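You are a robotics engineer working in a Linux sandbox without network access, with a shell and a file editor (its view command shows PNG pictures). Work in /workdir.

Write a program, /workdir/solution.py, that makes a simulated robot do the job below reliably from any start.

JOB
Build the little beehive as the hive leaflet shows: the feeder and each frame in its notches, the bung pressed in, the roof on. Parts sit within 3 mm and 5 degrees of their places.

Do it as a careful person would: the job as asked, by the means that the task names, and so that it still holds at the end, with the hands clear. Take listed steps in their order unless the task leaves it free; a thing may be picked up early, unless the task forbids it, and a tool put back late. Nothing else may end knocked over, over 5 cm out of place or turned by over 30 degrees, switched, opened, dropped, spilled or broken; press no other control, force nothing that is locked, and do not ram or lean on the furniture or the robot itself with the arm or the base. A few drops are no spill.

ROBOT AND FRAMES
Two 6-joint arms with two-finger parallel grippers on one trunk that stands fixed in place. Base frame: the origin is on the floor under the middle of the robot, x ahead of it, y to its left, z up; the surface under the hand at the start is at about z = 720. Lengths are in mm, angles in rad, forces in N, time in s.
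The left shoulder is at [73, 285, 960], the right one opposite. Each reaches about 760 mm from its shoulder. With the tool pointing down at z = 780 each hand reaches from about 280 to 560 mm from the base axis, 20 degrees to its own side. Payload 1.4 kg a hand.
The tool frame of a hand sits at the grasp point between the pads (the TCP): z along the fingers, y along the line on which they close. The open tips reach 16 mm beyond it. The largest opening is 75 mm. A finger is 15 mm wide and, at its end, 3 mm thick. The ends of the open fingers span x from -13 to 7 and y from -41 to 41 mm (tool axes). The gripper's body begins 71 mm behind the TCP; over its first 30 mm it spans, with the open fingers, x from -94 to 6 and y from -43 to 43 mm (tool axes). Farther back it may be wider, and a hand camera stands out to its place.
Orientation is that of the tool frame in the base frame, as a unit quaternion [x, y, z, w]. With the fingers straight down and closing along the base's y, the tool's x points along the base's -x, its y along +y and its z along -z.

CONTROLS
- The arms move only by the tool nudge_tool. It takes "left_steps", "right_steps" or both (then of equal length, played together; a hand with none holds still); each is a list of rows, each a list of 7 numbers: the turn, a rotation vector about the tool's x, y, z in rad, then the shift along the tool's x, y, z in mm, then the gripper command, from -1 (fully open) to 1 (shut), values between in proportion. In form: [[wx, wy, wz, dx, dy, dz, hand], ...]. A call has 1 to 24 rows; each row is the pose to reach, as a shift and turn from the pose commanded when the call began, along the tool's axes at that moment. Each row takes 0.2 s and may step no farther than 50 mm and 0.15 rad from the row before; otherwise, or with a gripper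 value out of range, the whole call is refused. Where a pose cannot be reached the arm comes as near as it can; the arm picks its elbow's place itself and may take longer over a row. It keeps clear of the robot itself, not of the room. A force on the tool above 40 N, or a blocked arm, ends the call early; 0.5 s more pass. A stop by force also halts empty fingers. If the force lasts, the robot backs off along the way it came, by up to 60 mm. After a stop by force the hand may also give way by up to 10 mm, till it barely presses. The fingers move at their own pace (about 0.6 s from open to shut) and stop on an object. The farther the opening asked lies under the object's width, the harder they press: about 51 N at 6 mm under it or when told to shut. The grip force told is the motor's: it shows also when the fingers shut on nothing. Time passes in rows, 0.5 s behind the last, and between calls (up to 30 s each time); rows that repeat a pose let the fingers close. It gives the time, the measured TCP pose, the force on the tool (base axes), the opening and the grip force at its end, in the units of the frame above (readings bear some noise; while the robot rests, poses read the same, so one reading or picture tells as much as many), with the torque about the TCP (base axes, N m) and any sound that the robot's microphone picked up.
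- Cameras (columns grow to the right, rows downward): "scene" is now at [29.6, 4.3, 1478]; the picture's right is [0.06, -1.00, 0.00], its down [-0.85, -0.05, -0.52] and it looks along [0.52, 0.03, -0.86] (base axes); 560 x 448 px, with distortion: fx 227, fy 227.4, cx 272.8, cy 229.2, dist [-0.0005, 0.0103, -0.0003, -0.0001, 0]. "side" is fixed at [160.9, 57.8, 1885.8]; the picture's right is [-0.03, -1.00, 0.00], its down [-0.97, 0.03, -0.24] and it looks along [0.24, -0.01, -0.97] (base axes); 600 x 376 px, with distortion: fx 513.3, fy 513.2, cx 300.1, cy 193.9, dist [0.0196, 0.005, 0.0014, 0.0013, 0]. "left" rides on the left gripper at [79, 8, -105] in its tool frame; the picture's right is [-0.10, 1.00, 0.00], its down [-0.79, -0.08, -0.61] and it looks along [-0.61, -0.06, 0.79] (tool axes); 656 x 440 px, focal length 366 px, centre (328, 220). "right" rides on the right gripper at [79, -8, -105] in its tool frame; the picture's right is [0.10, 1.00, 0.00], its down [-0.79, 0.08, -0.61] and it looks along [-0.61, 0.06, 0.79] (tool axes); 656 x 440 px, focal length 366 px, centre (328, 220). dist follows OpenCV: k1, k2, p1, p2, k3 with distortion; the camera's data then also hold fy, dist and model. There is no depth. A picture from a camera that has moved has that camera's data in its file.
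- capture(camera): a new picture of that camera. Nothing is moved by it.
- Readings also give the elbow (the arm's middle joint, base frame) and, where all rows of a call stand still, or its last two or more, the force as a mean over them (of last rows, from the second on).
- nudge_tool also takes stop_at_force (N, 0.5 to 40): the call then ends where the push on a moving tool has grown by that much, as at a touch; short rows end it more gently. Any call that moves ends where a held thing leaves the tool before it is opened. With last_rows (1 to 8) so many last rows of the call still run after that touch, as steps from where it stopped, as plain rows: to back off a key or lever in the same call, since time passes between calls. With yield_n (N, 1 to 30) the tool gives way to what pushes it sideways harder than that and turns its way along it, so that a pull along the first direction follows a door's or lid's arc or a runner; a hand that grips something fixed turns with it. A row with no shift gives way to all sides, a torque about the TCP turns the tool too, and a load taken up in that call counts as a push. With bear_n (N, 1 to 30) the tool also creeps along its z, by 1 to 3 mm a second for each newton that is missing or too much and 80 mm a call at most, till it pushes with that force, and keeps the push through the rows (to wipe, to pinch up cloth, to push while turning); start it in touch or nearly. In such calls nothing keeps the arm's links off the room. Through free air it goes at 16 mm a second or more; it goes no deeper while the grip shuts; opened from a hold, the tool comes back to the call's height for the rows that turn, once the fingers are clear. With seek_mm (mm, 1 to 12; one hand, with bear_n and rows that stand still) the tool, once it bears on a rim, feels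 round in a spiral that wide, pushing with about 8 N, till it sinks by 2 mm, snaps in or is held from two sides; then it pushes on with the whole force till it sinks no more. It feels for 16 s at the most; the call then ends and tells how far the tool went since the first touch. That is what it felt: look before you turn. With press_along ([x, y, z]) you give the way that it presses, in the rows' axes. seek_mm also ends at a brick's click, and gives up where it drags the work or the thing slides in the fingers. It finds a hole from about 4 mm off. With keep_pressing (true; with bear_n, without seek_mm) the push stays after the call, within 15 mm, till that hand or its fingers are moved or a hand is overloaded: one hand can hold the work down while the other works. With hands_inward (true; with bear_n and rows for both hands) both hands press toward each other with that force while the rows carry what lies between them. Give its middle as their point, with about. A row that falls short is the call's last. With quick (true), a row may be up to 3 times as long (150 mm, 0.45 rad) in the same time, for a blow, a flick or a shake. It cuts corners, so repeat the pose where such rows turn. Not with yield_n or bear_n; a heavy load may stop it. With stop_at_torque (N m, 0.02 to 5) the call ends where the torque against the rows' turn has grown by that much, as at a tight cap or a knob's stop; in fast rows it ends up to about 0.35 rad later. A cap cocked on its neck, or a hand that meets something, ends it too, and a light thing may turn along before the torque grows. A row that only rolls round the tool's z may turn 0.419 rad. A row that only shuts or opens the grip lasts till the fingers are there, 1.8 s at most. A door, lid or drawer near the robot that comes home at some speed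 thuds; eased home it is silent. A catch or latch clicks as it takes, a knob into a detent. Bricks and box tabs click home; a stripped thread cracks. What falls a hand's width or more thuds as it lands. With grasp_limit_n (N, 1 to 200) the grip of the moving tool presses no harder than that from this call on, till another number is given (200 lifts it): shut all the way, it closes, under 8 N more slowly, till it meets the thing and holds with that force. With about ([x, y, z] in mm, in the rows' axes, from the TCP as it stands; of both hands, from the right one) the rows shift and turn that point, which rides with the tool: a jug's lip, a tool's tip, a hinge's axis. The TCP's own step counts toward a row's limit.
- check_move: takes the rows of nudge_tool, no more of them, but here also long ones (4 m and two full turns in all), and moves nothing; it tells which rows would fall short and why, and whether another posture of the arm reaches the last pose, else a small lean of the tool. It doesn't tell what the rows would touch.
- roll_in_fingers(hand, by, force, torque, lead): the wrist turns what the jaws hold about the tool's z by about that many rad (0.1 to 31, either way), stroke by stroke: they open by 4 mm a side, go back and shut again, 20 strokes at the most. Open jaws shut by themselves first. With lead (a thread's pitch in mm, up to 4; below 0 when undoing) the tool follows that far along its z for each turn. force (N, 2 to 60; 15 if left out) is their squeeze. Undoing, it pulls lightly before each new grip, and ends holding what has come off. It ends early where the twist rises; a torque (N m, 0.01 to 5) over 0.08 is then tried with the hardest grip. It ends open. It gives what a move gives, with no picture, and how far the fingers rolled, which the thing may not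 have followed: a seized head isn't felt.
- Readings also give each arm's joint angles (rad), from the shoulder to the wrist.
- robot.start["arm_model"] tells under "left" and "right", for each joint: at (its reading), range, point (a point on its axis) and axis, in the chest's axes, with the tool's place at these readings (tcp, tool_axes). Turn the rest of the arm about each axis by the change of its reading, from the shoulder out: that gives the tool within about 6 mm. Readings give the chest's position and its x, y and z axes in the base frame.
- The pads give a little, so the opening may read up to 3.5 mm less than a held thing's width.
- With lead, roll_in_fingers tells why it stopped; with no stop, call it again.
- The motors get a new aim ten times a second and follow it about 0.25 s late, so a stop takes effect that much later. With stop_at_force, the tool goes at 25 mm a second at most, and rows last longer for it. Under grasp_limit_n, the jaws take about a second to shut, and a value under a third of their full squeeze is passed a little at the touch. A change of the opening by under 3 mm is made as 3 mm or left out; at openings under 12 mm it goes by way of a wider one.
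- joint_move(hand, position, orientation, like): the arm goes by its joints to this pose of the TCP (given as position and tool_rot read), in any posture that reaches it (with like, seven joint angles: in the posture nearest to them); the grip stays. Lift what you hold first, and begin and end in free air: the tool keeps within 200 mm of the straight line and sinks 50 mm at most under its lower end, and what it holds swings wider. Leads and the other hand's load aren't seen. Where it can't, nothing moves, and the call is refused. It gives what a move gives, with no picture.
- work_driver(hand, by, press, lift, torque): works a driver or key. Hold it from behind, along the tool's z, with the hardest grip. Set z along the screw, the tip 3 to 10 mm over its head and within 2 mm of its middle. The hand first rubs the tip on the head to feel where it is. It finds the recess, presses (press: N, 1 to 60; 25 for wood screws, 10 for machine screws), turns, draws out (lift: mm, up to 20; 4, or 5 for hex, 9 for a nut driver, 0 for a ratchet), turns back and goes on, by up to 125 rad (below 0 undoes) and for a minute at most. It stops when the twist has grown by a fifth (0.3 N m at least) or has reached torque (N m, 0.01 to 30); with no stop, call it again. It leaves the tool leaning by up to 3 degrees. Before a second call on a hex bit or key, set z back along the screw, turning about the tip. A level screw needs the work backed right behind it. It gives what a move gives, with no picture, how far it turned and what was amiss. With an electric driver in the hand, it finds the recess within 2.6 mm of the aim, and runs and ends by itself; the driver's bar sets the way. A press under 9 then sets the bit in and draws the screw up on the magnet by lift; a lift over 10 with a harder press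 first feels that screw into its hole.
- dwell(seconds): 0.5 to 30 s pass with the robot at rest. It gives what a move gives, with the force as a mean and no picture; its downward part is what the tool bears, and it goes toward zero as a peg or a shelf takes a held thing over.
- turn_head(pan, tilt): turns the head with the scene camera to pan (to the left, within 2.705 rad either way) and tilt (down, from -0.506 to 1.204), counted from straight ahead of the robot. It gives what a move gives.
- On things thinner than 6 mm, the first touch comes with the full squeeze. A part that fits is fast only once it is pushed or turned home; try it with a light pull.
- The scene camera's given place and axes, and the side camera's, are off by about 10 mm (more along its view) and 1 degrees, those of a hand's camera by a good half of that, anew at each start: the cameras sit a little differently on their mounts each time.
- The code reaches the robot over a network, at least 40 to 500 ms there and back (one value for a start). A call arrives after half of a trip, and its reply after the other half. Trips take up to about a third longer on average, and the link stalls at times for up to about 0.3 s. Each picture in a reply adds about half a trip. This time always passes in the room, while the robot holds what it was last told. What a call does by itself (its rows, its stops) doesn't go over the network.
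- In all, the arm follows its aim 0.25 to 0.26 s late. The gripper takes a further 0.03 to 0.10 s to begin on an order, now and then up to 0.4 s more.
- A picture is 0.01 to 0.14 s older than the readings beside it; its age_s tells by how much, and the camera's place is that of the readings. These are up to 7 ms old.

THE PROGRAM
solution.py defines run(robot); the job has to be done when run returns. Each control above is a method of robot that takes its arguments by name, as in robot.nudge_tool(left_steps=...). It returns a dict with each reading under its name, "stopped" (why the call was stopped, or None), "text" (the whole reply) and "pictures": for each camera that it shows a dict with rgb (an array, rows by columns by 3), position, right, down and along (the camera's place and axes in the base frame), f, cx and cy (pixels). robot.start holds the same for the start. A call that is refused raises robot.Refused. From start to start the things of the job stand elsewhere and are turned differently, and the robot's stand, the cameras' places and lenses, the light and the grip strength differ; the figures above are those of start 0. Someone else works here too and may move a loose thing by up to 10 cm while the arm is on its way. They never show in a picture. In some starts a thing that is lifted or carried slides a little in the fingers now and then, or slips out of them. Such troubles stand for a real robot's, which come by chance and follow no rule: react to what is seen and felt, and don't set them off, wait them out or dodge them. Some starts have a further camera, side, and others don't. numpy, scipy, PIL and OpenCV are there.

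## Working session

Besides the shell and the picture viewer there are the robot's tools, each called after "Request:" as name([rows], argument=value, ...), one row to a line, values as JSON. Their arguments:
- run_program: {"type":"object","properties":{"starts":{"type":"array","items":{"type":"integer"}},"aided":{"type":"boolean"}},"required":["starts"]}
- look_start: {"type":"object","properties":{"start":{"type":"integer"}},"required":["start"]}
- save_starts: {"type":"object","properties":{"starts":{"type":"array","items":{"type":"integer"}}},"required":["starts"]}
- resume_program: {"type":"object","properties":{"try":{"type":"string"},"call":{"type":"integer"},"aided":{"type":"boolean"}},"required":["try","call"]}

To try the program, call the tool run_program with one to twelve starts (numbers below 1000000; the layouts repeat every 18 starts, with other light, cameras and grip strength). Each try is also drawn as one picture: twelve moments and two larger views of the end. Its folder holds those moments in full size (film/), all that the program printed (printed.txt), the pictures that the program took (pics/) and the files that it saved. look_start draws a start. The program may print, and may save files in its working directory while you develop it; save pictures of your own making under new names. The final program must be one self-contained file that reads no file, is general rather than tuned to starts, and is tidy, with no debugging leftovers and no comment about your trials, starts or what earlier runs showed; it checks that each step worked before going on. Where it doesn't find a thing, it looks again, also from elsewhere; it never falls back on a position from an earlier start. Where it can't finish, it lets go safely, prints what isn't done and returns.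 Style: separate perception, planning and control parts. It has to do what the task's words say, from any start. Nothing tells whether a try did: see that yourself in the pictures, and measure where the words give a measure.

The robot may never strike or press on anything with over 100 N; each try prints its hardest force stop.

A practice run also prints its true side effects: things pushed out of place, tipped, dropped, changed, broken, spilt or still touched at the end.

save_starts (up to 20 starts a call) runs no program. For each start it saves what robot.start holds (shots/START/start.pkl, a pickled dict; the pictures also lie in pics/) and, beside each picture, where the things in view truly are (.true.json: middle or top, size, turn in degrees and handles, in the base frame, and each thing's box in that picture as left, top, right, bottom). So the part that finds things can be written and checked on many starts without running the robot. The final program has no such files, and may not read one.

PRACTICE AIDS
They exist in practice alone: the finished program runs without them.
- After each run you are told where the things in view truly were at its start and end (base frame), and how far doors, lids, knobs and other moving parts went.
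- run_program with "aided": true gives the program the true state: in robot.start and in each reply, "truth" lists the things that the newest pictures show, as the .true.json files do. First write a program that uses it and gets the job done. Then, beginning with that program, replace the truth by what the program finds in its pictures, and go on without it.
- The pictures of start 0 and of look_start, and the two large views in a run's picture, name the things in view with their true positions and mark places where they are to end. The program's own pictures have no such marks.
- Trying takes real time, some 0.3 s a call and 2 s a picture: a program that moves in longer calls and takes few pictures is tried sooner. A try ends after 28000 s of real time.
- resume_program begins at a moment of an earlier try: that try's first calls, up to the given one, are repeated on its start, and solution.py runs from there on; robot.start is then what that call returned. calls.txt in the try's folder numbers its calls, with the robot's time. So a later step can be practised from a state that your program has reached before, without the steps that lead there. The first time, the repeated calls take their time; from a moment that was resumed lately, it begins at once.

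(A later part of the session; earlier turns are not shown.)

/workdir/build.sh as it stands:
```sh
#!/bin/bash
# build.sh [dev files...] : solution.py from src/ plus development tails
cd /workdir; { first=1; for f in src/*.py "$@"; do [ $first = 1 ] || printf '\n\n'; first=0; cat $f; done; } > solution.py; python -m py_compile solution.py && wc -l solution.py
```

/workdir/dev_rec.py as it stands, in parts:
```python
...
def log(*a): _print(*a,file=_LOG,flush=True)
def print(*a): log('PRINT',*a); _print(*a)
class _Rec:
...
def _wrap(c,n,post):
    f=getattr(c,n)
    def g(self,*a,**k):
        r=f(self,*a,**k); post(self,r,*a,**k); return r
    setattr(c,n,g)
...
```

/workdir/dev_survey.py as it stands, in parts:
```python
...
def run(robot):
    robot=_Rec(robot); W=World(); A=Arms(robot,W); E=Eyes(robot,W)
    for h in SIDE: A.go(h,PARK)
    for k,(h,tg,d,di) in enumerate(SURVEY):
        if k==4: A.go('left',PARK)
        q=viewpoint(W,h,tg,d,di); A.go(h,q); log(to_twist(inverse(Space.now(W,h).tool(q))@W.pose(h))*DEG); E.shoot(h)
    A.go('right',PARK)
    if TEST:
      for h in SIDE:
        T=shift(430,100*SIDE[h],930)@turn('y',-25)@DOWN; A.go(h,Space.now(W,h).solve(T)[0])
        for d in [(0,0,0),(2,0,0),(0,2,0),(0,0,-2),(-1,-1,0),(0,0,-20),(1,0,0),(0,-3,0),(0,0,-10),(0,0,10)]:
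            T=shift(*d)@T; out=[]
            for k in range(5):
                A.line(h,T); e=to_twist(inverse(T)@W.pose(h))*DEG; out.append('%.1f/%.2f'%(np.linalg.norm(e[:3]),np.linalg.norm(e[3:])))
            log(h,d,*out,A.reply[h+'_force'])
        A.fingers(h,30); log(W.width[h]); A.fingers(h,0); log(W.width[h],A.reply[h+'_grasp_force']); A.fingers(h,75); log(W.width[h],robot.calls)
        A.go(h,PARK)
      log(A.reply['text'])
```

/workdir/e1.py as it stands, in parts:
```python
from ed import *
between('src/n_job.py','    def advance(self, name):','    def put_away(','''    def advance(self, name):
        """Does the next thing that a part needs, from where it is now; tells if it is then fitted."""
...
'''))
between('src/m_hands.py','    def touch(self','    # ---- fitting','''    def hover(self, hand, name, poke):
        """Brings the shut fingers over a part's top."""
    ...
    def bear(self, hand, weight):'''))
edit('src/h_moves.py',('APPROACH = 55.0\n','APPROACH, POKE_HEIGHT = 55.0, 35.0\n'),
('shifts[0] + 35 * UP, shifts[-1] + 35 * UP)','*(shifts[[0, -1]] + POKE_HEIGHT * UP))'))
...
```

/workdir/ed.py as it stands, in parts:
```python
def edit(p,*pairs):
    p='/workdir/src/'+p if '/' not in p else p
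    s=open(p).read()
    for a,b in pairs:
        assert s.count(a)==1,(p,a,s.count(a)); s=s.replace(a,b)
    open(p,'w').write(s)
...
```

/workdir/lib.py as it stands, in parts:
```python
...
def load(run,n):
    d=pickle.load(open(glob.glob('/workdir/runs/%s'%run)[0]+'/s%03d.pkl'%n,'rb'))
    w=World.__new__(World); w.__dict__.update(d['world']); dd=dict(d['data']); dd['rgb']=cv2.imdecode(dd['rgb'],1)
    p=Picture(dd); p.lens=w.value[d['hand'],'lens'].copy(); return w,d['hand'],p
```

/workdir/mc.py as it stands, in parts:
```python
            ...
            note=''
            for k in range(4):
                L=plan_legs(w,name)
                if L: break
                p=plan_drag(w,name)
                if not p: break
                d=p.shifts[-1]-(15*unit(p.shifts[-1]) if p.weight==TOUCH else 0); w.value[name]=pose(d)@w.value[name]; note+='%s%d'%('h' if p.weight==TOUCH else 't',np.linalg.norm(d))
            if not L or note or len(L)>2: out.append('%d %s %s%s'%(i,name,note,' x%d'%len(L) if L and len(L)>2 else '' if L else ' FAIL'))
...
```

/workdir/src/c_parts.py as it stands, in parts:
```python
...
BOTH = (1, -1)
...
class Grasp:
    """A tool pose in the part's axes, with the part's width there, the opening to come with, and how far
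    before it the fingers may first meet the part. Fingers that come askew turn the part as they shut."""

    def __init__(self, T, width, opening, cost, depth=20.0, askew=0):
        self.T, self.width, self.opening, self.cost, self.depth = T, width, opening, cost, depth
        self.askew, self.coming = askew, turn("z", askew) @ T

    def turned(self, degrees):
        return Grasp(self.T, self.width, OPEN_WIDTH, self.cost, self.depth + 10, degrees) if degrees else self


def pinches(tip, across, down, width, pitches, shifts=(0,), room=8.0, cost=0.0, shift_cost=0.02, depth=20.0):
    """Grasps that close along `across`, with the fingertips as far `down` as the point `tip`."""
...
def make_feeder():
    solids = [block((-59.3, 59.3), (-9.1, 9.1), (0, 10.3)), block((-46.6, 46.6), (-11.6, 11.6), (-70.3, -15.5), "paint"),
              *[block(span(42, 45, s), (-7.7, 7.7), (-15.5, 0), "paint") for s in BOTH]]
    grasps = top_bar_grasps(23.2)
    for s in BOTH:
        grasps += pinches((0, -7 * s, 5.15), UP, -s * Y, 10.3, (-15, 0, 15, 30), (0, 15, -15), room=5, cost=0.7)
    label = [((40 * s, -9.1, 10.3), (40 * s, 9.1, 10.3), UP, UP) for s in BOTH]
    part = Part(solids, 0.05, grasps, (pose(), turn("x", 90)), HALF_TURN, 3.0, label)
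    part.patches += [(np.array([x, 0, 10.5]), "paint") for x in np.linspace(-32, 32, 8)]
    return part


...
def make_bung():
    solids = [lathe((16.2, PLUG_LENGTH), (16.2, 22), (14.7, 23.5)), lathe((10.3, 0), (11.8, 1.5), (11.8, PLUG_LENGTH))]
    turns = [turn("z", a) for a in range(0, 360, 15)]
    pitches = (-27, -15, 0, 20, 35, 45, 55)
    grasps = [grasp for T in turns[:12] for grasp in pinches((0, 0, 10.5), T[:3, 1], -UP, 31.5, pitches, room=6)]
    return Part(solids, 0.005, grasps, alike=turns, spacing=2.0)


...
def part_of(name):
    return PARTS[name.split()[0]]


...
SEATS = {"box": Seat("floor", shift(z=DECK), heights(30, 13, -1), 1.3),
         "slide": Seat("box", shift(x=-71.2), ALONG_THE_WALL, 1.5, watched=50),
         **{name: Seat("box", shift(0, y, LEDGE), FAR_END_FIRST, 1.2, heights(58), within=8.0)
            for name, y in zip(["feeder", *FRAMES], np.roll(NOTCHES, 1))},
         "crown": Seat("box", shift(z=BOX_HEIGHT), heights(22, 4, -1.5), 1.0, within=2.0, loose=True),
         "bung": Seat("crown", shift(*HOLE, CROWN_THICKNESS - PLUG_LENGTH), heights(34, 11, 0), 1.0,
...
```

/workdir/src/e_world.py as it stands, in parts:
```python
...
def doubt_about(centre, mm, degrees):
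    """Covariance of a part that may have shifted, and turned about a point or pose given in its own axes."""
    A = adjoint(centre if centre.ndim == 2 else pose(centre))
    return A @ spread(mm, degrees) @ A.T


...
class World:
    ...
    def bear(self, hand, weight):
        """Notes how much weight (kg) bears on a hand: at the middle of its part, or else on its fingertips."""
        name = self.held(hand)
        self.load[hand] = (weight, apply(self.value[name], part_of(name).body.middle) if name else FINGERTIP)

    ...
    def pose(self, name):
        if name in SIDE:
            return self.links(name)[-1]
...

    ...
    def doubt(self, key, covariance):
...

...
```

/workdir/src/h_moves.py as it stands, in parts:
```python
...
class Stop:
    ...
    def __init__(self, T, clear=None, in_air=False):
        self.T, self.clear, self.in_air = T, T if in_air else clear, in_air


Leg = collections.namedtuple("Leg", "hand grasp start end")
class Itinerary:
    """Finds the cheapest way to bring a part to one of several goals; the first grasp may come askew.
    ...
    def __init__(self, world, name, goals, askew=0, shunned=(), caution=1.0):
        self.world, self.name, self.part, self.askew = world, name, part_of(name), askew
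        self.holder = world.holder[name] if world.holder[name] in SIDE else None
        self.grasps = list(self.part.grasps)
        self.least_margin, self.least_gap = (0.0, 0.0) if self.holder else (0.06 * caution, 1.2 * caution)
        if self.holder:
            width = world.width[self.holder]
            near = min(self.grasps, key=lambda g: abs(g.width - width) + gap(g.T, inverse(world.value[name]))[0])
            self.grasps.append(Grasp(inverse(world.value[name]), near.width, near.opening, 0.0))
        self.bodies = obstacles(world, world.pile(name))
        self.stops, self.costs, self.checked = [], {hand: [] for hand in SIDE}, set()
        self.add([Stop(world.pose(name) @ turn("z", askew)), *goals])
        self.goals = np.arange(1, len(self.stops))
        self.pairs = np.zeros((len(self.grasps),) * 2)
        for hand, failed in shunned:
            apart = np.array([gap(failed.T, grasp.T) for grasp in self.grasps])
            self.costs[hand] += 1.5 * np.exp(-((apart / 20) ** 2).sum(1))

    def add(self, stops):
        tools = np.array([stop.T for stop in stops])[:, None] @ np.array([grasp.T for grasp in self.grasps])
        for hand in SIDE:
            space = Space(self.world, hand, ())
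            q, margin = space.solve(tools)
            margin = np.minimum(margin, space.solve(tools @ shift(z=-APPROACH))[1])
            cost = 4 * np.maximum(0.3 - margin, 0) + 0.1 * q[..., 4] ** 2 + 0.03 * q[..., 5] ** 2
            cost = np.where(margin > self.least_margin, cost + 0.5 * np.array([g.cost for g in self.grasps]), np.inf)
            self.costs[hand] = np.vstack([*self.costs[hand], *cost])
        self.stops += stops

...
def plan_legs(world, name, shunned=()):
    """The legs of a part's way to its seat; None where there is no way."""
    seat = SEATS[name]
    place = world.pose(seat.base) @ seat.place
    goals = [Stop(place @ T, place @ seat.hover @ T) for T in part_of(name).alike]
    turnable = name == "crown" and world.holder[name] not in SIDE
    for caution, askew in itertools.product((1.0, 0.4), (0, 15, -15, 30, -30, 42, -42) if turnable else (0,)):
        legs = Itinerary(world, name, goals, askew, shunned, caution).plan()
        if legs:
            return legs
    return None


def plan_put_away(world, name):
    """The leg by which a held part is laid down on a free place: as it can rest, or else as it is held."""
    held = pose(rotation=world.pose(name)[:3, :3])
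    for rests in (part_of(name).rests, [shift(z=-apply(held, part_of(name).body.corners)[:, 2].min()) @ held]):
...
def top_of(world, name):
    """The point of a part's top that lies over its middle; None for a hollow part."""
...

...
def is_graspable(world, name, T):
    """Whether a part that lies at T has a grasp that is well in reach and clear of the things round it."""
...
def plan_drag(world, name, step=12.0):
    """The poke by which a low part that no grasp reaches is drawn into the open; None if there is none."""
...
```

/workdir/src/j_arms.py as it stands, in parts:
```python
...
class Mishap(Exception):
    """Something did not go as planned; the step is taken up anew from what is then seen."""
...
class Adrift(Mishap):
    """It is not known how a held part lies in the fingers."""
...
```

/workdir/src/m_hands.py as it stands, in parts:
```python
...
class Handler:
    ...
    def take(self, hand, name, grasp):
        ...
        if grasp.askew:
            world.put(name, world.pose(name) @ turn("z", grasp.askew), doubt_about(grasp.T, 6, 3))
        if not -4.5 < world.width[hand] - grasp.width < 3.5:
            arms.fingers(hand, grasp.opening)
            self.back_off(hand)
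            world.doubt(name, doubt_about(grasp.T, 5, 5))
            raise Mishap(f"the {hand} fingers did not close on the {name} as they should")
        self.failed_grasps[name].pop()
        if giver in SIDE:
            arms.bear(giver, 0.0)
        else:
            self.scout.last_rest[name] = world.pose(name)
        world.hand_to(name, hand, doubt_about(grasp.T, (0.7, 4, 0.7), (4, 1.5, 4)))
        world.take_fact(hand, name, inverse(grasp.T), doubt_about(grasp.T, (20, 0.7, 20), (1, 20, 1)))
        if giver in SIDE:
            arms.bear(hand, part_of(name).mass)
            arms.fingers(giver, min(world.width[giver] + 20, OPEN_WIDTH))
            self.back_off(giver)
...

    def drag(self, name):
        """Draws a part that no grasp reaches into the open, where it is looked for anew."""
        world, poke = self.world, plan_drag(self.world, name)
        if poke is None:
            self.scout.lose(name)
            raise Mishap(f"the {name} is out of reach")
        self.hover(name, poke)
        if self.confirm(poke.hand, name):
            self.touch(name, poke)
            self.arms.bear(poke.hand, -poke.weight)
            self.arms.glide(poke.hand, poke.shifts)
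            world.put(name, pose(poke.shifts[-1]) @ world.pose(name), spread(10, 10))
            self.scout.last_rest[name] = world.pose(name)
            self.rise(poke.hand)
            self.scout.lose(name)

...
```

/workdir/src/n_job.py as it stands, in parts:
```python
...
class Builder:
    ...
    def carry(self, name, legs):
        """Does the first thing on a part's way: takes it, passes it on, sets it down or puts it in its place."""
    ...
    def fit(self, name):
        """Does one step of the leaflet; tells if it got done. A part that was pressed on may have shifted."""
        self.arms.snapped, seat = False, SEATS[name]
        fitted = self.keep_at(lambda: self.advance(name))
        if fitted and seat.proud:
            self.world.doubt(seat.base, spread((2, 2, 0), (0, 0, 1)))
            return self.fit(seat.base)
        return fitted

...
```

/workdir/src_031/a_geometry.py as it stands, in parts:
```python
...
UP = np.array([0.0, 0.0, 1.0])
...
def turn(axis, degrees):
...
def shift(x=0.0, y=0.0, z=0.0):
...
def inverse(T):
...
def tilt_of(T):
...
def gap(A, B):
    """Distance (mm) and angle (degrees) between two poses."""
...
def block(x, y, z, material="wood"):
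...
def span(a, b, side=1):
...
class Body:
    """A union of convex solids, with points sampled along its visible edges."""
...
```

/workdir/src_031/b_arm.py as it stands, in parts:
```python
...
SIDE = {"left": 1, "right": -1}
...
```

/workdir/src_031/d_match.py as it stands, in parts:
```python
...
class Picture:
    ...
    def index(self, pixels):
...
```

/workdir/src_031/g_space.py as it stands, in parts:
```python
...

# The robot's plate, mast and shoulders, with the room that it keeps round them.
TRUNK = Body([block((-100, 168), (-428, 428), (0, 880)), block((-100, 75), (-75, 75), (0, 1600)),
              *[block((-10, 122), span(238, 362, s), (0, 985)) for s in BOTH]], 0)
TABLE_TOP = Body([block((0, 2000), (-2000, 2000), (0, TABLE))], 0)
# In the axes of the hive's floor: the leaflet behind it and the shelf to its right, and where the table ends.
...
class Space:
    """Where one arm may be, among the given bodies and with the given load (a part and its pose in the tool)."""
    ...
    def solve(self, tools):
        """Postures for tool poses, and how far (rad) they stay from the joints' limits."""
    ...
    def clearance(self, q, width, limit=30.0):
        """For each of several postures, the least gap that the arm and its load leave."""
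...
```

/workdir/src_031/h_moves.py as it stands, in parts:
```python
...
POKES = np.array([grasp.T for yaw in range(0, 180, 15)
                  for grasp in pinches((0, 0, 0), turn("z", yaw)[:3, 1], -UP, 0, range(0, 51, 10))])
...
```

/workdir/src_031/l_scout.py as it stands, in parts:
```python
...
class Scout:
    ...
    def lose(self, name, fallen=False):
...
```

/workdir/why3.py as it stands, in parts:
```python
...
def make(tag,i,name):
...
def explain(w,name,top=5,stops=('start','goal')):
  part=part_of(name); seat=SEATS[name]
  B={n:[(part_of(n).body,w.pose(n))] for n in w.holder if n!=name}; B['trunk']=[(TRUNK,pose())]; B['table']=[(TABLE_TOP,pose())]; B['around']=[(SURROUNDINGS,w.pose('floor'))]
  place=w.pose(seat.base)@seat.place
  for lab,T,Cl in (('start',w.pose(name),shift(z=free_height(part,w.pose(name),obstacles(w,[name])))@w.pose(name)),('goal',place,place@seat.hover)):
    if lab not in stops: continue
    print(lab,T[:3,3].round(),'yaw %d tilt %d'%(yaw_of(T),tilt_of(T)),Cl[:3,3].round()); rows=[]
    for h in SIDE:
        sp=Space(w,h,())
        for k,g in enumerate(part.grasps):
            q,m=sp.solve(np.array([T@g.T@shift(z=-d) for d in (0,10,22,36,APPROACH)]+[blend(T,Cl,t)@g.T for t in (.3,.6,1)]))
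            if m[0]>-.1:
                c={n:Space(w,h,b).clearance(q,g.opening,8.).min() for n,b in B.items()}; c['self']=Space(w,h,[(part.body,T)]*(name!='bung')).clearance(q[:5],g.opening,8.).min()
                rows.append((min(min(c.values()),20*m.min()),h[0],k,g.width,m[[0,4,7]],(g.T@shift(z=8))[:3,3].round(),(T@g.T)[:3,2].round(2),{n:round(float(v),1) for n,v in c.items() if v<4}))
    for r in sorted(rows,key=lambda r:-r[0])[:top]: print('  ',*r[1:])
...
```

```bash
cd /workdir; export OMP_NUM_THREADS=1 OPENBLAS_NUM_THREADS=1; cat ed.py; python - <<'E'
from ed import *
edit('src/c_parts.py',
('''    before it the fingers may first meet the part. Fingers that come askew turn the part as they shut."""

    def __init__(self, T, width, opening, cost, depth=20.0, askew=0):
        self.T, self.width, self.opening, self.cost, self.depth = T, width, opening, cost, depth
''','''    before it the fingers may first meet the part. Fingers that come askew turn the part as they shut.
    Canted fingers bear on its edges only, which serves to set it down elsewhere but not to fit it."""

    def __init__(self, T, width, opening, cost, depth=20.0, askew=0, cant=0):
        self.T, self.width, self.opening, self.cost, self.depth, self.cant = T, width, opening, cost, depth, cant
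'''),
('''    label = [((40''','''    for cant in (-22, -12, 12, 22):
        grasps += [Grasp(shift(z=5.15) @ turn("x", cant) @ grasp.T, 19.5, 31, 2 + grasp.cost + abs(cant) / 20, cant=abs(cant))
                   for grasp in pinches((0, 0, -12.5), Y, -UP, 18, (-10, 10, 30, 50), (0, 30, -30))]
    label = [((40'''),
('pitches = (-27, -15, 0, 20, 35, 45, 55)','pitches = (-36, -27, -15, 0, 20, 35, 45, 55)'))
edit('src/h_moves.py',
('''        self.T, self.clear, self.in_air = T, T if in_air else clear, in_air
''','''        self.T, self.clear, self.in_air = T, T if in_air else clear, in_air
        self.resting = self.clear is None
'''),
('''abs(g.width - width) + gap(g.T, inverse(world.value[name]))[0])
            self.grasps.append(Grasp(inverse(world.value[name]), near.width, near.opening, 0.0))''',
'''abs(g.width - width) + sum(gap(g.T, inverse(world.value[name]))))
            self.grasps.append(Grasp(inverse(world.value[name]), near.width, near.opening, 0.0, cant=near.cant))'''),
('''        for hand in SIDE:
            space = Space(self.world, hand, ())
            q, margin = space.solve(tools)
''','''        fitting = np.array([[stop.resting or not grasp.cant for grasp in self.grasps] for stop in stops])
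        for hand in SIDE:
            space = Space(self.world, hand, ())
            q, margin = space.solve(tools)
'''),
('''            cost = np.where(margin > self.least_margin, cost + 0.5 * np.array([g.cost for g in self.grasps]), np.inf)
            self.costs[hand] = np.vstack([*self.costs[hand], *cost])''',
'''            cost += 0.5 * np.array([grasp.cost for grasp in self.grasps])
            self.costs[hand] = np.vstack([*self.costs[hand], *np.where(fitting & (margin > self.least_margin), cost, np.inf)])'''))
edit('src/m_hands.py',
('''        if giver in SIDE:
            arms.bear(hand, part_of(name).mass)''','''        world.doubt(name, doubt_about(grasp.T, 0, (0.6 * grasp.cant, 0, 0)))
        if giver in SIDE:
            arms.bear(hand, part_of(name).mass)'''))
E
./build.sh; cat lib.py | head -20; time python why3.py 024_start29,6,feeder,3 026_start49,13,feeder,5 026_start40,13,feeder,3 026_start48,13,feeder,3 026_start49,12,bung,3 026_start48,12,bung,3 2>&1 | cut -c1-200 | grep -v "'box': [123]\.\|crown"
```

```text
def edit(p,*pairs):
    p='/workdir/src/'+p if '/' not in p else p
    s=open(p).read()
    for a,b in pairs:
        assert s.count(a)==1,(p,a,s.count(a)); s=s.replace(a,b)
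    open(p,'w').write(s)
def between(p,start,end,new):
    p='/workdir/src/'+p if '/' not in p else p
    s=open(p).read(); a=s.index(start); b=s.index(end,a) if end else len(s); open(p,'w').write(s[:a]+new+s[b:])
2784 solution.py
import sys,pickle,glob,os,time,json
for f in sorted(glob.glob('/workdir/src/*.py')): exec(compile(open(f).read(),f,'exec'))
from tools_m import montage
from truth import truth
np.set_printoptions(precision=2,suppress=True,linewidth=170)
DEG=np.array([1,1,1,57.3,57.3,57.3])
NAME={'hive floor':'floor','hive box':'box','entrance slide':'slide','syrup feeder':'feeder','comb frame':'frame','crown board':'crown','cork bung':'bung','hive roof':'roof','frame board':'rack'}
def overlay(view,items,scale=1.0):
    im=cv2.resize(view.picture.rgb[...,::-1],None,fx=scale,fy=scale,interpolation=cv2.INTER_CUBIC)
    for n,T,*c in items:
        for u in (Outline(view.picture,part_of(n).body,T,view.screens(n),spacing=3).pixels+.5)*scale-.5: cv2.circle(im,tuple((u*16).astype(int)),14,c[0] if c else (255,0,255),-1,cv2.LINE_AA,4)
    return np.ascontiguousarray(im[::-1,::-1])
def load(run,n):
    d=pickle.load(open(glob.glob('/workdir/runs/%s'%run)[0]+'/s%03d.pkl'%n,'rb'))
    w=World.__new__(World); w.__dict__.update(d['world']); dd=dict(d['data']); dd['rgb']=cv2.imdecode(dd['rgb'],1)
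    p=Picture(dd); p.lens=w.value[d['hand'],'lens'].copy(); return w,d['hand'],p
== 024_start29,6,feeder,3 floor [563.  59.]
start [ 644. -172.  800.] yaw -32 tilt 0 [ 644. -172.  820.]
   r 209 19.5 [0.42 0.57 0.38] [-30.   1.   2.] [ 0.52 -0.12 -0.85] {}
   r 208 19.5 [0.22 0.38 0.18] [0. 1. 2.] [ 0.52 -0.12 -0.85] {}
   r 233 19.5 [0.74 0.97 0.7 ] [-30.   1.   2.] [ 0.6  0.  -0.8] {'self': 2.3}
goal [565. -26. 842.] yaw 1 tilt 0 [565. -26. 940.]
[('right', 19.5, False), ('right', 18, False)]
== 026_start49,13,feeder,5 floor [406.  41.]
start [ 186. -281.  790.] yaw -76 tilt 0 [ 186. -281.  875.]
   r 159 19.5 [0.52 0.54 0.39] [30. -1.  2.] [-0.32 -0.26 -0.91] {'rack': 1.6, 'trunk': 3.1, 'self': 2.3}
   r 156 19.5 [0.61 0.53 0.38] [30. -1.  2.] [-0.4   0.08 -0.91] {'rack': -0.7, 'trunk': 3.1, 'self': 2.3}
   r 180 19.5 [0.49 0.62 0.47] [30. -1.  1.] [-0.24  0.12 -0.96] {'rack': 3.3, 'trunk': -1.2}
   r 170 19.5 [0.29 0.26 0.29] [30. -1.  2.] [-0.4   0.08 -0.91] {'trunk': -1.4, 'self': 2.3}
   r 173 19.5 [-0.01 -0.08 -0.01] [30. -1.  2.] [-0.43  0.41 -0.8 ] {'rack': -1.8, 'trunk': 3.9, 'self': 2.3}
goal [404. -44. 842.] yaw -1 tilt 0 [404. -44. 940.]
[('right', 19.5, False), ('right', 18, False)]
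== 026_start40,13,feeder,3 floor [427.  41.]
start [ 204. -280.  790.] yaw -76 tilt 0 [ 204. -280.  810.]
   r 183 19.5 [0.44 0.59 0.48] [30. -1.  1.] [-0.16 -0.22 -0.96] {}
   r 178 19.5 [0.48 0.58 0.51] [ 0. -1.  1.] [-0.24  0.12 -0.96] {'rack': 3.9}
   r 198 19.5 [0.35 0.21 0.35] [-30.  -1.   2.] [-0.29  0.45 -0.85] {'trunk': 3.9}
goal [424. -44. 842.] yaw -1 tilt 0 [424. -44. 940.]
[('right', 19.5, False), ('right', 18, False)]
== 026_start48,13,feeder,3 floor [398.  58.]
start [ 182. -268.  790.] yaw -75 tilt 0 [ 182. -268.  875.]
   r 159 19.5 [0.53 0.45 0.3 ] [30. -1.  2.] [-0.31 -0.26 -0.91] {'rack': 1.6, 'trunk': 0.2, 'self': 2.3}
   r 156 19.5 [0.59 0.44 0.3 ] [30. -1.  2.] [-0.4   0.07 -0.91] {'rack': -0.7, 'trunk': 0.2, 'self': 2.3}
   r 173 19.5 [0.1  0.03 0.11] [30. -1.  2.] [-0.44  0.4  -0.8 ] {'rack': -1.8, 'trunk': 1.0, 'self': 2.3}
goal [397. -27. 842.] yaw 0 tilt 0 [397. -27. 940.]
None
== 026_start49,12,bung,3 floor [406.  41.]
start [ 192. -405.  720.] yaw -167 tilt 0 [ 192. -405.  740.]
   r 128 31.5 [0.7  0.49 0.65] [-0.  0. 20.] [-0.4   0.43 -0.81] {'rack': 1.2, 'trunk': -0.3, 'around': 2.7}
   r 144 31.5 [0.7  0.49 0.65] [-0.  0. 20.] [-0.5   0.31 -0.81] {'rack': -2.0, 'trunk': 3.2}
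   r 177 31.5 [0.82 0.7  0.82] [ 0.  0. 20.] [-0.45  0.02 -0.89] {'rack': -2.0, 'trunk': -5.1}
goal [405. -41. 856.] yaw -1 tilt 0 [405. -41. 890.]
None
== 026_start48,12,bung,3 floor [398.  58.]
start [ 191. -392.  720.] yaw -166 tilt 0 [ 191. -392.  740.]
   r 128 31.5 [0.63 0.41 0.58] [-0.  0. 20.] [-0.41  0.43 -0.81] {'rack': 1.2, 'trunk': -1.3}
   r 144 31.5 [0.62 0.41 0.57] [-0.  0. 20.] [-0.5   0.31 -0.81] {'rack': -2.0, 'trunk': 2.2}
   r 177 31.5 [0.81 0.61 0.77] [ 0.  0. 20.] [-0.45  0.01 -0.89] {'rack': -2.0, 'trunk': -5.6}
goal [397. -24. 856.] yaw 0 tilt 0 [397. -24. 890.]
None
real	0m45.826s
user	0m42.154s
sys	0m1.625s
```

```bash
cd /workdir; export OMP_NUM_THREADS=1 OPENBLAS_NUM_THREADS=1; python - <<'E'
import pickle,numpy as np,re
P=pickle.load(open('runs/030_start66/probe.pkl','rb'))
import collections
print(collections.Counter(re.sub(r'[-\d.]+','#',p[4])[:110] for p in P).most_common(5))
for a in range(-25,45,5):
    S=[p for p in P if a<=p[3]<a+5]; print(a,len(S),sum('itself' in p[4] or 'robot' in p[4] for p in S),end=' | ')
print([p[4] for p in P if 'itself' in p[4] or 'robot' in p[4]][:2])
E
grep -n "TRUNK\|surveyed" src/*.py | cut -c1-170
```

```text
[('every row is in reach', 338), ("right hand would fall short: row # (row #: the arm would meet the robot's body; short by # mm and # rad; no cl", 92), ("left hand would fall short: row # (row #: the arm would meet the robot's body; short by # mm and # rad; no cle", 19), ("right hand would fall short: row # (row #: the arm would meet the robot's body; short by # mm and # rad; anoth", 1)]
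-25 34 21 | -20 28 21 | -15 34 24 | -10 39 24 | -5 29 13 | 0 34 6 | 5 35 3 | 10 45 0 | 15 40 0 | 20 26 0 | 25 30 0 | 30 29 0 | 35 28 0 | 40 19 0 | ["right hand would fall short: row 2 (row 2: the arm would meet the robot's body; short by 6.0 mm and 0.0 rad; no clear posture reaches the last pose from here)", "right hand would fall short: row 2 (row 2: the arm would meet the robot's body; short by 8.0 mm and 0.0 rad; no clear posture reaches the last pose from here; it does with the tool turned by [-0.244, 0.436, -0.157] rad about the base axes)"]
src/e_world.py:46:        self.surveyed = False
src/g_space.py:6:TRUNK = Body([block((-100, 168), (-428, 428), (0, 880)), block((-100, 75), (-75, 75), (0, 1600)),
src/g_space.py:31:    room = [TRUNK, TABLE_TOP] + ([] if world.surveyed else [UNSEEN])
src/h_moves.py:302:    bodies = [(TRUNK, pose()), (BEYOND_THE_TABLE, world.pose("floor"))] + scenery(world, world.pile(name))
src/l_scout.py:196:        world.surveyed = True
```

```bash
cd /workdir; export OMP_NUM_THREADS=1 OPENBLAS_NUM_THREADS=1; python - <<'E'
from ed import *
edit('g_space.py',
('''# The robot's plate, mast and shoulders, with the room that it keeps round them.
TRUNK = Body([block((-100, 168), (-428, 428), (0, 880)), block((-100, 75), (-75, 75), (0, 1600)),
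              *[block((-10, 122), span(238, 362, s), (0, 985)) for s in BOTH]], 0)
''','''# The robot's plate, mast and shoulders: with room round the plate, and without it for where space is cramped.
ROOMY_TRUNK, BARE_TRUNK = (Body([block((-100, 157 + room), (-417 - room, 417 + room), (0, 880)),
                                 block((-100, 75), (-75, 75), (0, 1600)),
                                 *[block((-10, 122), span(238, 362, s), (0, 985)) for s in BOTH]], 0) for room in (11, 0))
'''),
('''    room = [TRUNK, TABLE_TOP] +''','''    room = [BARE_TRUNK if world.cramped else ROOMY_TRUNK, TABLE_TOP] +'''))
edit('e_world.py',('self.surveyed = False','self.surveyed, self.cramped = False, False'))
edit('h_moves.py',('[(TRUNK, pose()), (BEYOND','[(ROOMY_TRUNK, pose()), (BEYOND'))
edit('m_hands.py',('''    def drag(self, name):
        """Draws a part that no grasp reaches into the open, where it is looked for anew."""
        world, poke = self.world, plan_drag(self.world, name)
        if poke is None:
            self.scout.lose(name)
            raise Mishap(f"the {name} is out of reach")
''','''    def drag(self, name, poke):
        """Draws a part that no grasp reaches into the open, where it is looked for anew."""
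        world = self.world
'''))
edit('n_job.py',('''        if legs:
            self.carry(name, legs)
        elif world.holder[name] in SIDE:
            raise Adrift(f"the {name} cannot be brought to its place as it is held")
        else:
            self.handler.drag(name)
        return False
''','''        poke = None if legs or world.holder[name] in SIDE else plan_drag(world, name)
        if legs:
            self.carry(name, legs)
        elif poke:
            self.handler.drag(name, poke)
        elif not world.cramped:
            world.cramped = True
        elif world.holder[name] in SIDE:
            raise Adrift(f"the {name} cannot be brought to its place as it is held")
        else:
            self.scout.lose(name)
            raise Mishap(f"the {name} is out of reach")
        return False
'''),
('''        self.arms.snapped, seat = False, SEATS[name]
''','''        self.arms.snapped, self.world.cramped, seat = False, False, SEATS[name]
'''))
edit('/workdir/mc.py',('''                if not p: break
''','''                if not p and not w.cramped: w.cramped=True; note+='c'; continue
                if not p: break
'''),('range(4):','range(5):'))
edit('/workdir/why3.py',('[(TRUNK,pose())]','[(BARE_TRUNK if w.cramped else ROOMY_TRUNK,pose())]'))
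edit('/workdir/lib.py',("w.__dict__.update(d['world']);","w.cramped=False; w.__dict__.update(d['world']);"))
E
grep -n "TRUNK" *.py | grep -v solution | cut -c1-80; python - <<'E'
import pickle
C=pickle.load(open('/workdir/v/cals.pkl','rb'))
C=[c for c in C if c[0] not in('029_start60','024_start20')]
order=['026_start49','026_start48','031_start96','024_start34','024_start29']
C.sort(key=lambda c: order.index(c[0]) if c[0] in order else 9)
pickle.dump(C,open('/workdir/v/cals.pkl','wb'))
E
timeout 560 python mc.py 0:3 3,6,9,12,13,15,16 slide feeder bung | cut -c1-400
```

```text
dev_probe.py:17:            sp=Space(w,hand,[(TRUNK,pose())]); c=sp.clearance(qs
t_.py:6:    w=make(tag,13,'feeder'); sp=Space(w,'right',[(TRUNK,pose())]); q=sp.
why.py:4:B={n:[(part_of(n).body,w.pose(n))] for n in w.holder}; B['trunk']=[(TRU
why2.py:4:B={n:[(part_of(n).body,w.pose(n))] for n in w.holder if n!=name}; B['t
why3.py:10:  B={n:[(part_of(n).body,w.pose(n))] for n in w.holder if n!=name}; B
026_start49 of 20 111s 9 slide t12; 12 slide t12; 12 bung c; 15 slide ct48
026_start48 of 20 135s 3 slide t12t12t12t12t12 FAIL; 9 slide t24; 12 slide t12t12t12t12t12 FAIL; 12 bung c; 13 slide t12t12t12t12t12 FAIL; 13 feeder c; 15 slide c FAIL
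031_start96 of 20 56s 9 slide t12; 12 slide t12; 12 bung c; 15 slide ct48
```

```bash
cd /workdir; export OMP_NUM_THREADS=1 OPENBLAS_NUM_THREADS=1; sed -i 's/\[(TRUNK,pose())\]/[(ROOMY_TRUNK,pose())]/' why.py why2.py; python - <<'E'
from ed import *
edit('n_job.py',('''        poke = None if legs or world.holder[name] in SIDE else plan_drag(world, name)
        if legs:
            self.carry(name, legs)
        elif poke:
            self.handler.drag(name, poke)
        elif not world.cramped:
            world.cramped = True
        elif world.holder[name] in SIDE:
            raise Adrift(f"the {name} cannot be brought to its place as it is held")
        else:
            self.scout.lose(name)
            raise Mishap(f"the {name} is out of reach")
        return False
''','''        if legs:
            self.carry(name, legs)
        else:
            self.make_room(name)
        return False

    def make_room(self, name):
        """Where a part has no way to its seat, it is drawn into the open, or the arms may come closer to the trunk."""
        world, held = self.world, self.world.holder[name] in SIDE
        worth_dragging = not held and (world.cramped or not is_graspable(world, name, world.pose(name)))
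        poke = worth_dragging and plan_drag(world, name)
        if poke:
            self.handler.drag(name, poke)
        elif not world.cramped:
            world.cramped = True
        elif held:
            raise Adrift(f"the {name} cannot be brought to its place as it is held")
        else:
            self.scout.lose(name)
            raise Mishap(f"the {name} is out of reach")
'''))
edit('/workdir/mc.py',('''p=plan_drag(w,name)
''','''p=(w.cramped or not is_graspable(w,name,w.pose(name))) and plan_drag(w,name)
'''))
E
timeout 560 python mc.py 1:2 3,9,12,13,15 slide | cut -c1-400; python - <<'E'
from why3 import *
w=make('026_start48',15,'slide'); w.cramped=True; name='slide'; T=w.pose(name); p=top_of(w,name); print(T[:3,3].round(),p.round(), w.pose('rack')[:3,3].round())
B={n:[(part_of(n).body,w.pose(n))] for n in w.holder if n!=name}; B['trunk']=[(BARE_TRUNK,pose())]; B['table']=[(TABLE_TOP,pose())]
rows=[]
for poke in POKES:
    sp=Space(w,'right',()); q,m=sp.solve(np.array([pose(p),pose(p+35*UP)])@poke)
    if m.min()>.04:
        c={n:round(float(Space(w,'right',b).clearance(q,0,8.).min()),1) for n,b in B.items()}; rows.append((min(c.values()),poke[:3,2].round(2),poke[:3,0].round(2),{n:v for n,v in c.items() if v<5}))
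for r in sorted(rows,key=lambda r:-r[0])[:5]: print(*r)
E
```

```text
026_start48 of 20 82s 3 slide c; 9 slide t24; 12 slide t12c; 13 slide c; 15 slide c FAIL
[ 297. -338.  729.] [ 260. -348.  740.] [ 339. -286.  730.]
8.0 [ 0.38  0.66 -0.64] [-0.32 -0.56 -0.77] {}
6.9 [ 0.45  0.45 -0.77] [-0.54 -0.54 -0.64] {}
6.8 [ 0.32  0.56 -0.77] [-0.38 -0.66 -0.64] {}
2.9 [ 0.  0. -1.] [0.71 0.71 0.  ] {'rack': 4.6, 'trunk': 2.9}
2.3 [ 0.  0. -1.] [0.5  0.87 0.  ] {'rack': 2.3}
```

```bash
cd /workdir; export OMP_NUM_THREADS=1 OPENBLAS_NUM_THREADS=1; cat > t_.py <<'E'
from why3 import *
import why3,lib
w=make('026_start48',15,'slide'); w.cramped=True; name='slide'; T=w.pose(name)
g=plan_drag.__globals__; old=g['plan_poke']
def spy(world,name,point,shifts,weight):
    r=old(world,name,point,shifts,weight); print('poke',shifts[-1],len(shifts),bool(r)); return r
g['plan_poke']=spy
print(T[:3,:3].round(2)); plan_drag(w,name)
for y in range(48,-145,-24): print(y,''.join('#' if is_graspable(w,name,shift(x,y)@T) else '.' for x in range(-96,145,24)))
E
python t_.py | head -40
```

```text
[[ 0.17 -0.27 -0.95]
 [ 0.05  0.96 -0.27]
 [ 0.98  0.    0.17]]
poke [   0. -144.    0.] 13 False
poke [   0. -168.    0.] 15 False
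48 ...........
24 ...........
0 ...........
-24 ...........
-48 ...........
-72 ..####.....
-96 .#######...
-120 ########..#
-144 #######...#
```

```bash
cd /workdir; export OMP_NUM_THREADS=1 OPENBLAS_NUM_THREADS=1; cat dev_rec.py | head -70; cat dev_seed.py dev_cap.py; cat v/config.py; head -c 1500 mock.py
```

```text
# ---- development only: records every picture with the belief before it, and logs the steps
import pickle, time as _time, resource, traceback
_LOG=open('log.txt','w'); _TR=open('trace.txt','w'); _N=[0]; _T0=_time.time(); _R=[None]; _CALLS=[]; _CAP=[1300]
np.set_printoptions(precision=1,suppress=True,linewidth=200)
DEG=np.array([1,1,1,57.3,57.3,57.3])
_print=print
def log(*a): _print(*a,file=_LOG,flush=True)
def print(*a): log('PRINT',*a); _print(*a)
class _Rec:
    def __init__(s,r): s.r=r; s.start=r.start; s.calls=0; s.t=0; s.Refused=r.Refused; _R[0]=s; s.cmd={h:pose(r.start[h+'_position'],Rotation.from_quat(r.start[h+'_tool_rot']).as_matrix()) for h in SIDE}
    def capture(s,**k):
        s.calls+=1; s.last=s.r.capture(**k); return s.last
    def __getattr__(s,n):
        def f(**k):
            s.calls+=1; r=getattr(s.r,n)(**k); s.t=r.get('t',s.t)
            if s.t>_CAP[0]: raise KeyboardInterrupt('time cap')
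            extra=[l for l in r['text'].split('\n') if not l.startswith(('t:','left','right','chest','head')) and l.strip()]
            extra=[l[:130] for l in extra if not l.startswith(('stopped','stops so far'))]
            if r.get('stopped') or extra: log('  NOTE',s.calls,(r['stopped'] or '')[:130],extra,r['left_force'],r['right_force'])
            for h in SIDE:
                if h+'_steps' in k:
                    M=pose(r[h+'_position'],Rotation.from_quat(r[h+'_tool_rot']).as_matrix()); v=k[h+'_steps'][-1]
                    s.cmd[h]=s.cmd[h]@from_twist(np.r_[v[3:6],v[:3]]) if not r.get('stopped') else M
                    C=s.cmd[h]; w=s.world; _CALLS.append((s.calls,h,C,M,w.held(h),w.load[h],np.array(r[h+'_force']),np.array(r[h+'_wrist_torque'])))
                    _print(s.calls,h[0],len(k[h+'_steps']),'t%.1f'%s.t,M[:3,3],'lead',C[:3,3]-M[:3,3],np.degrees(Rotation.from_matrix(C[:3,:3]@M[:3,:3].T).as_rotvec()),'F',np.array(r[h+'_force']),'w',r[h+'_width'],r[h+'_grasp_force'],'STOP'*bool(r.get('stopped')),file=_TR,flush=True)
            return r
        return f
def _wrap(c,n,post):
    f=getattr(c,n)
    def g(self,*a,**k):
        r=f(self,*a,**k); post(self,r,*a,**k); return r
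    setattr(c,n,g)
def _shot(self,p,hand):
    _N[0]+=1; r=self.robot.last; d=dict(r['pictures'][hand]); d['rgb']=cv2.imencode('.png',d['rgb'])[1]
    pickle.dump(dict(hand=hand,world=self.world.__dict__,data=d,truth=r.get('truth')),open('s%03d.pkl'%_N[0],'wb'))
    log('shot',_N[0],hand,'call',self.robot.calls,'t %.0f real %.0f cpu %.0f mem %d'%(self.robot.t,_time.time()-_T0,_time.process_time(),resource.getrusage(0).ru_maxrss/1000))
_wrap(Eyes,'shoot',_shot)
_wrap(Builder,'__init__',lambda s,r,robot: setattr(robot,'world',s.world))
_fit=fit_body; _M=[]
def fit_body(p,b,T,*a,**k): m=_fit(p,b,T,*a,**k); _M.append((m,T)); del _M[:-4]; return m
_see=Eyes.see
def _see2(s,h,p,n,*a,**k):
    _M.clear(); r=_see(s,h,p,n,*a,**k); m,T=max(_M,key=lambda x:x[0].score-.04*(x is not _M[0]))
    log('   see',n,r,'/'.join('%.2f'%x[0].score for x in _M),'n%d'%m.count,to_twist(inverse(T)@m.T)*DEG); return r
Eyes.see=_see2
_wrap(Eyes,'spot',lambda s,r,h,p,n,*a: log('   spot',n,r))
_search=search
def search(views,n,*a,**k):
    R=_search(views,n,*a,**k); log('  search',n,*['%.2f:%.0f(%d,%d,%d|%d/%d)'%(x.rating,x.weight,*apply(x.T,part_of(n).body.middle),yaw_of(x.T),tilt_of(x.T)) for x in R[:1]+[x for x in R if x.differs(R[0])][:2]]); return R
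_pl=plan_legs
def plan_legs(w,n,*a,**k):
    L=_pl(w,n,*a,**k); log('PLAN',n,L and ['%s%s w%d t%d a%d @%s'%(l.hand[0],'~'*l.end.in_air,l.grasp.width,tilt_of(l.end.T@l.grasp.T@DOWN),l.grasp.askew,(l.grasp.T@shift(z=8))[:3,3].round()) for l in L]); return L
_wrap(Arms,'fingers',lambda s,r,h,w,**k: log('  fingers',h,'%.0f'%w,s.world.width[h],s.reply[h+'_grasp_force'],s.reply[h+'_force']))
_wrap(Arms,'line_up',lambda s,r,h,T,b,P,*a,**k: log('  line_up',np.array(s.stray(h,T,b,P)),'call',s.robot.calls))
_wrap(Arms,'go',lambda s,r,h,q,*a: log('  go',h,s.world.pose(h)[:3,3],'call',s.robot.calls))
_wrap(Arms,'bear',lambda s,r,h,kg: log('  bear',kg,s.world.pose(h)[:3,3],s.reply[h+'_force'],'call',s.robot.calls))
_wrap(Handler,'feel_way_in',lambda s,r,h,T,P: len(T) and log('  lead' if len(T)==1 and s.world.held(h)[0]=='f' else '  feel',r,np.array(s.arms.stray(h,T[-1],UP,P)),s.arms.reply[h+'_force'],'call',s.arms.robot.calls))
_wrap(Arms,'push',lambda s,r,h,kg: log('  push',h,kg,s.snapped,s.world.pose(h)[:3,3],'call',s.robot.calls))
_wrap(Arms,'glide',lambda s,r,h,T: log('  glide',h,T[-1],s.world.pose(h)[:3,3],'tilt %d'%tilt_of(s.world.pose(h)@DOWN),'call',s.robot.calls))
_wrap(Eyes,'is_turned_round',lambda s,r,h,p,n: r and log('  TURNED',n))
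_mis=misfit
def misfit(w,n):
    r=_mis(w,n); T,C=w.relative(SEATS[n].base,n); log('  misfit',n,np.array(r),'sd',np.sqrt(np.diag(C))*DEG,T[:3,3]); return r
_run=run
def run(robot):
    try: _run(_Rec(robot))
    except (Exception,KeyboardInterrupt): log(traceback.format_exc()); _print('CRASH')
    pickle.dump(_CALLS,open('calls.pkl','wb'))
# ---- development only (aided runs): seeds the parts from the truth, and fits only some of them
_TRUE=pickle.load(open('/workdir/v/truth18.pkl','rb')); _CFG={}; exec(open('/workdir/v/config.py').read(),_CFG)
def _layout(start):
    T={t['name']:np.array(t['middle'] if 'middle' in t else t['centre'],float) for t in start['truth']}
    key={'hive box':'box','hive roof':'roof','crown board':'crown','syrup feeder':'feeder','cork bung':'bung'}
    return int(np.argmin([sum(np.linalg.norm(T[k]-apply(P[n],PARTS[n].body.middle)) for k,n in key.items() if k in T) for P in _TRUE]))
_survey=Scout.survey; _TODO=[]; _bfit=Builder.fit
Builder.fit=lambda s,n: n not in _TODO or _bfit(s,n)
def _seeded(s):
    i=_layout(_R[0].start); P=_TRUE[i]; w=s.world; todo=_CFG['TODO'].get(i); log('LAYOUT',i,todo)
    _TODO[:]=todo or list(SEATS)
    if i in _CFG['SURVEY']: return _survey(s)
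    for h in SIDE: s.arms.park(h)
    w.put('floor',P['floor'],spread((3,3,.3),(.1,.1,1)))
    for n in ('rack','box','roof','crown','feeder','slide','bung'): w.put(n,P[n],doubt_about(PARTS[n].body.middle,3,1 if n=='rack' else 2.5))
    for n,y in zip(FRAMES,NOTCHES): w.put(n,shift(0,y,RACK_LEDGE),spread((1.5,.7,.3),.7),on='rack',holder='rack')
    w.surveyed=True
    s.anchor('right'); s.view_of('right',Wish(apply(P['rack'],PARTS['stock'].body.corners),370,(.6,0,-.8))); s.arms.park('right')
    s.anchor('left'); s.view_of('left',Wish(apply(P['box'],PARTS['box'].body.corners),350,(.6,0,-.8))); return True
Scout.survey=_seeded
_CAP[0]=620
TODO={17:['box','crown','roof'],4:['box','crown','roof'],12:['box','slide','frame 1','frame 2'],15:['box','slide','frame 3'],10:['box','crown','roof'],13:['box','feeder','frame 5','frame 4']}
SURVEY=set()
# offline logic test: kinematic robot, perception faked from the truth.  mock.py layout[,..] [parts..]
import sys,os,pickle,time,glob,traceback
for f in sorted(glob.glob('/workdir/src/*.py')): exec(compile(open(f).read(),f,'exec'))
np.set_printoptions(precision=1,suppress=True,linewidth=200)
TRUE=pickle.load(open('/workdir/v/truth18.pkl','rb')); VERB=os.environ.get('V')
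def say(*a):
    if VERB: print('   ',*a,flush=True)
class Mock:
    class Refused(Exception): pass
    def __init__(s,i):
        s.rng=r=np.random.default_rng(i); s.P={k:v.copy() for k,v in TRUE[i%18].items() if k!='stock'}; s.t=0; s.calls=0
        for n in s.P:   # rest on whatever is below
            if n in('slide','roof','crown','feeder','bung','box') and not (n=='feeder' and s.P[n][2,3]>803):
                low=apply(s.P[n],part_of(n).body.corners)[:,2].min(); s.P[n][2,3]+=max(0,720-low)
        s.off={h:r.normal(size=6)*np.radians([1,1,1.2,1.8,1.8,1.8]) for h in SIDE}; s.base={h:shoulder(h)@from_twist(r.normal(size=6)*[4,4,3,.006,.006,.006]) for h in SIDE}
        s.mount={h:CAMERA_MOUNT[h]@from_twist(r.normal(size=6)*[3,3,3,.008,.008,.008]) for h in SIDE}
        s.told={'left':shift(274,13,984)@DOWN,'right':shift(286,-270,1022)@DOWN}; s.cmd=dict(s.told); s.w={h:75.0 for h in SIDE}; s.hold={}; s.hits={}; s.kg={}
        s.start=s.reply(None)
    def links(s,h,told=None):
        q=joint_angles(shoulder(h),s.told[h] if told is None else told)
        return link_poses(s.base[h],q+s.off[h]+FLEX*gravi
```

```bash
cd /workdir; export OMP_NUM_THREADS=1 OPENBLAS_NUM_THREADS=1; timeout 570 python mock.py 13,4 2>&1 | tail -30 | cut -c1-200
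```

```text
== 13 sim 507 cpu 71 calls 421 bad {'frame 1': 4, 'frame 5': 3} hits {'box>floor': -4.7, 'frame 3>box': -4.5, 'frame 4>box': -3.4, 'crown>frame 1': -3.4} 
    {'slide': 'r~(w66 t90 m40) l(w18 t25 m41)', 'feeder': 'r(w19 t15 m51) r(w18 t10 m28)', 'frame 2': 'r(w18 t0 m80) l(w18 t10 m35)'} 
    ['The hive is built.']
== 4 sim 499 cpu 55 calls 433 bad {'frame 5': 4} hits {'box>floor': -4.8, 'slide>floor': -4.7, 'feeder>box': -5.0, 'frame 1>box': -4.0, 'frame 2>box': -5.2, 'frame 3>box': -5.2, 'frame 4>box': -5.7, '
    {'slide': 'l~(w66 t52 m59) r(w18 t74 m49)', 'crown': 'r(w13 t39 m20) r(w13 t49 m32)'} 
    ['drag roof [-120.2   -0.1    0. ]', 'The hive is built.']
```

```bash
cd /workdir; cat > dev_cant.py <<'E'
_CANT=[]; _ii=Itinerary.__init__
def _ii2(s,w,n,*a,**k):
    _ii(s,w,n,*a,**k)
    if n=='feeder' and s.holder: _CANT.append(1)
    if n=='feeder' and not _CANT:
        want=22 if int(abs(_R[0].start['left_position'][1])*10)%2 else 12
        for h in SIDE: s.costs[h][0]+=[0 if g.cant==want else 3 if g.cant else np.inf for g in s.grasps]
Itinerary.__init__=_ii2
_CAP[0]=230
_wrap(Handler,'check_load',lambda s,r,h,*a: log('  INHAND up',s.world.value[s.world.held(h)][:3,2]*57.3,'tilt',tilt_of(s.world.pose(s.world.held(h))),s.world.width[h]))
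E
cat > v/config.py <<'E'
TODO={13:['box','feeder'],6:['box','feeder'],16:['box','feeder'],11:['box','feeder']}
SURVEY=set()
E
./build.sh dev_rec.py dev_seed.py dev_cant.py
```

```text
2899 solution.py
```

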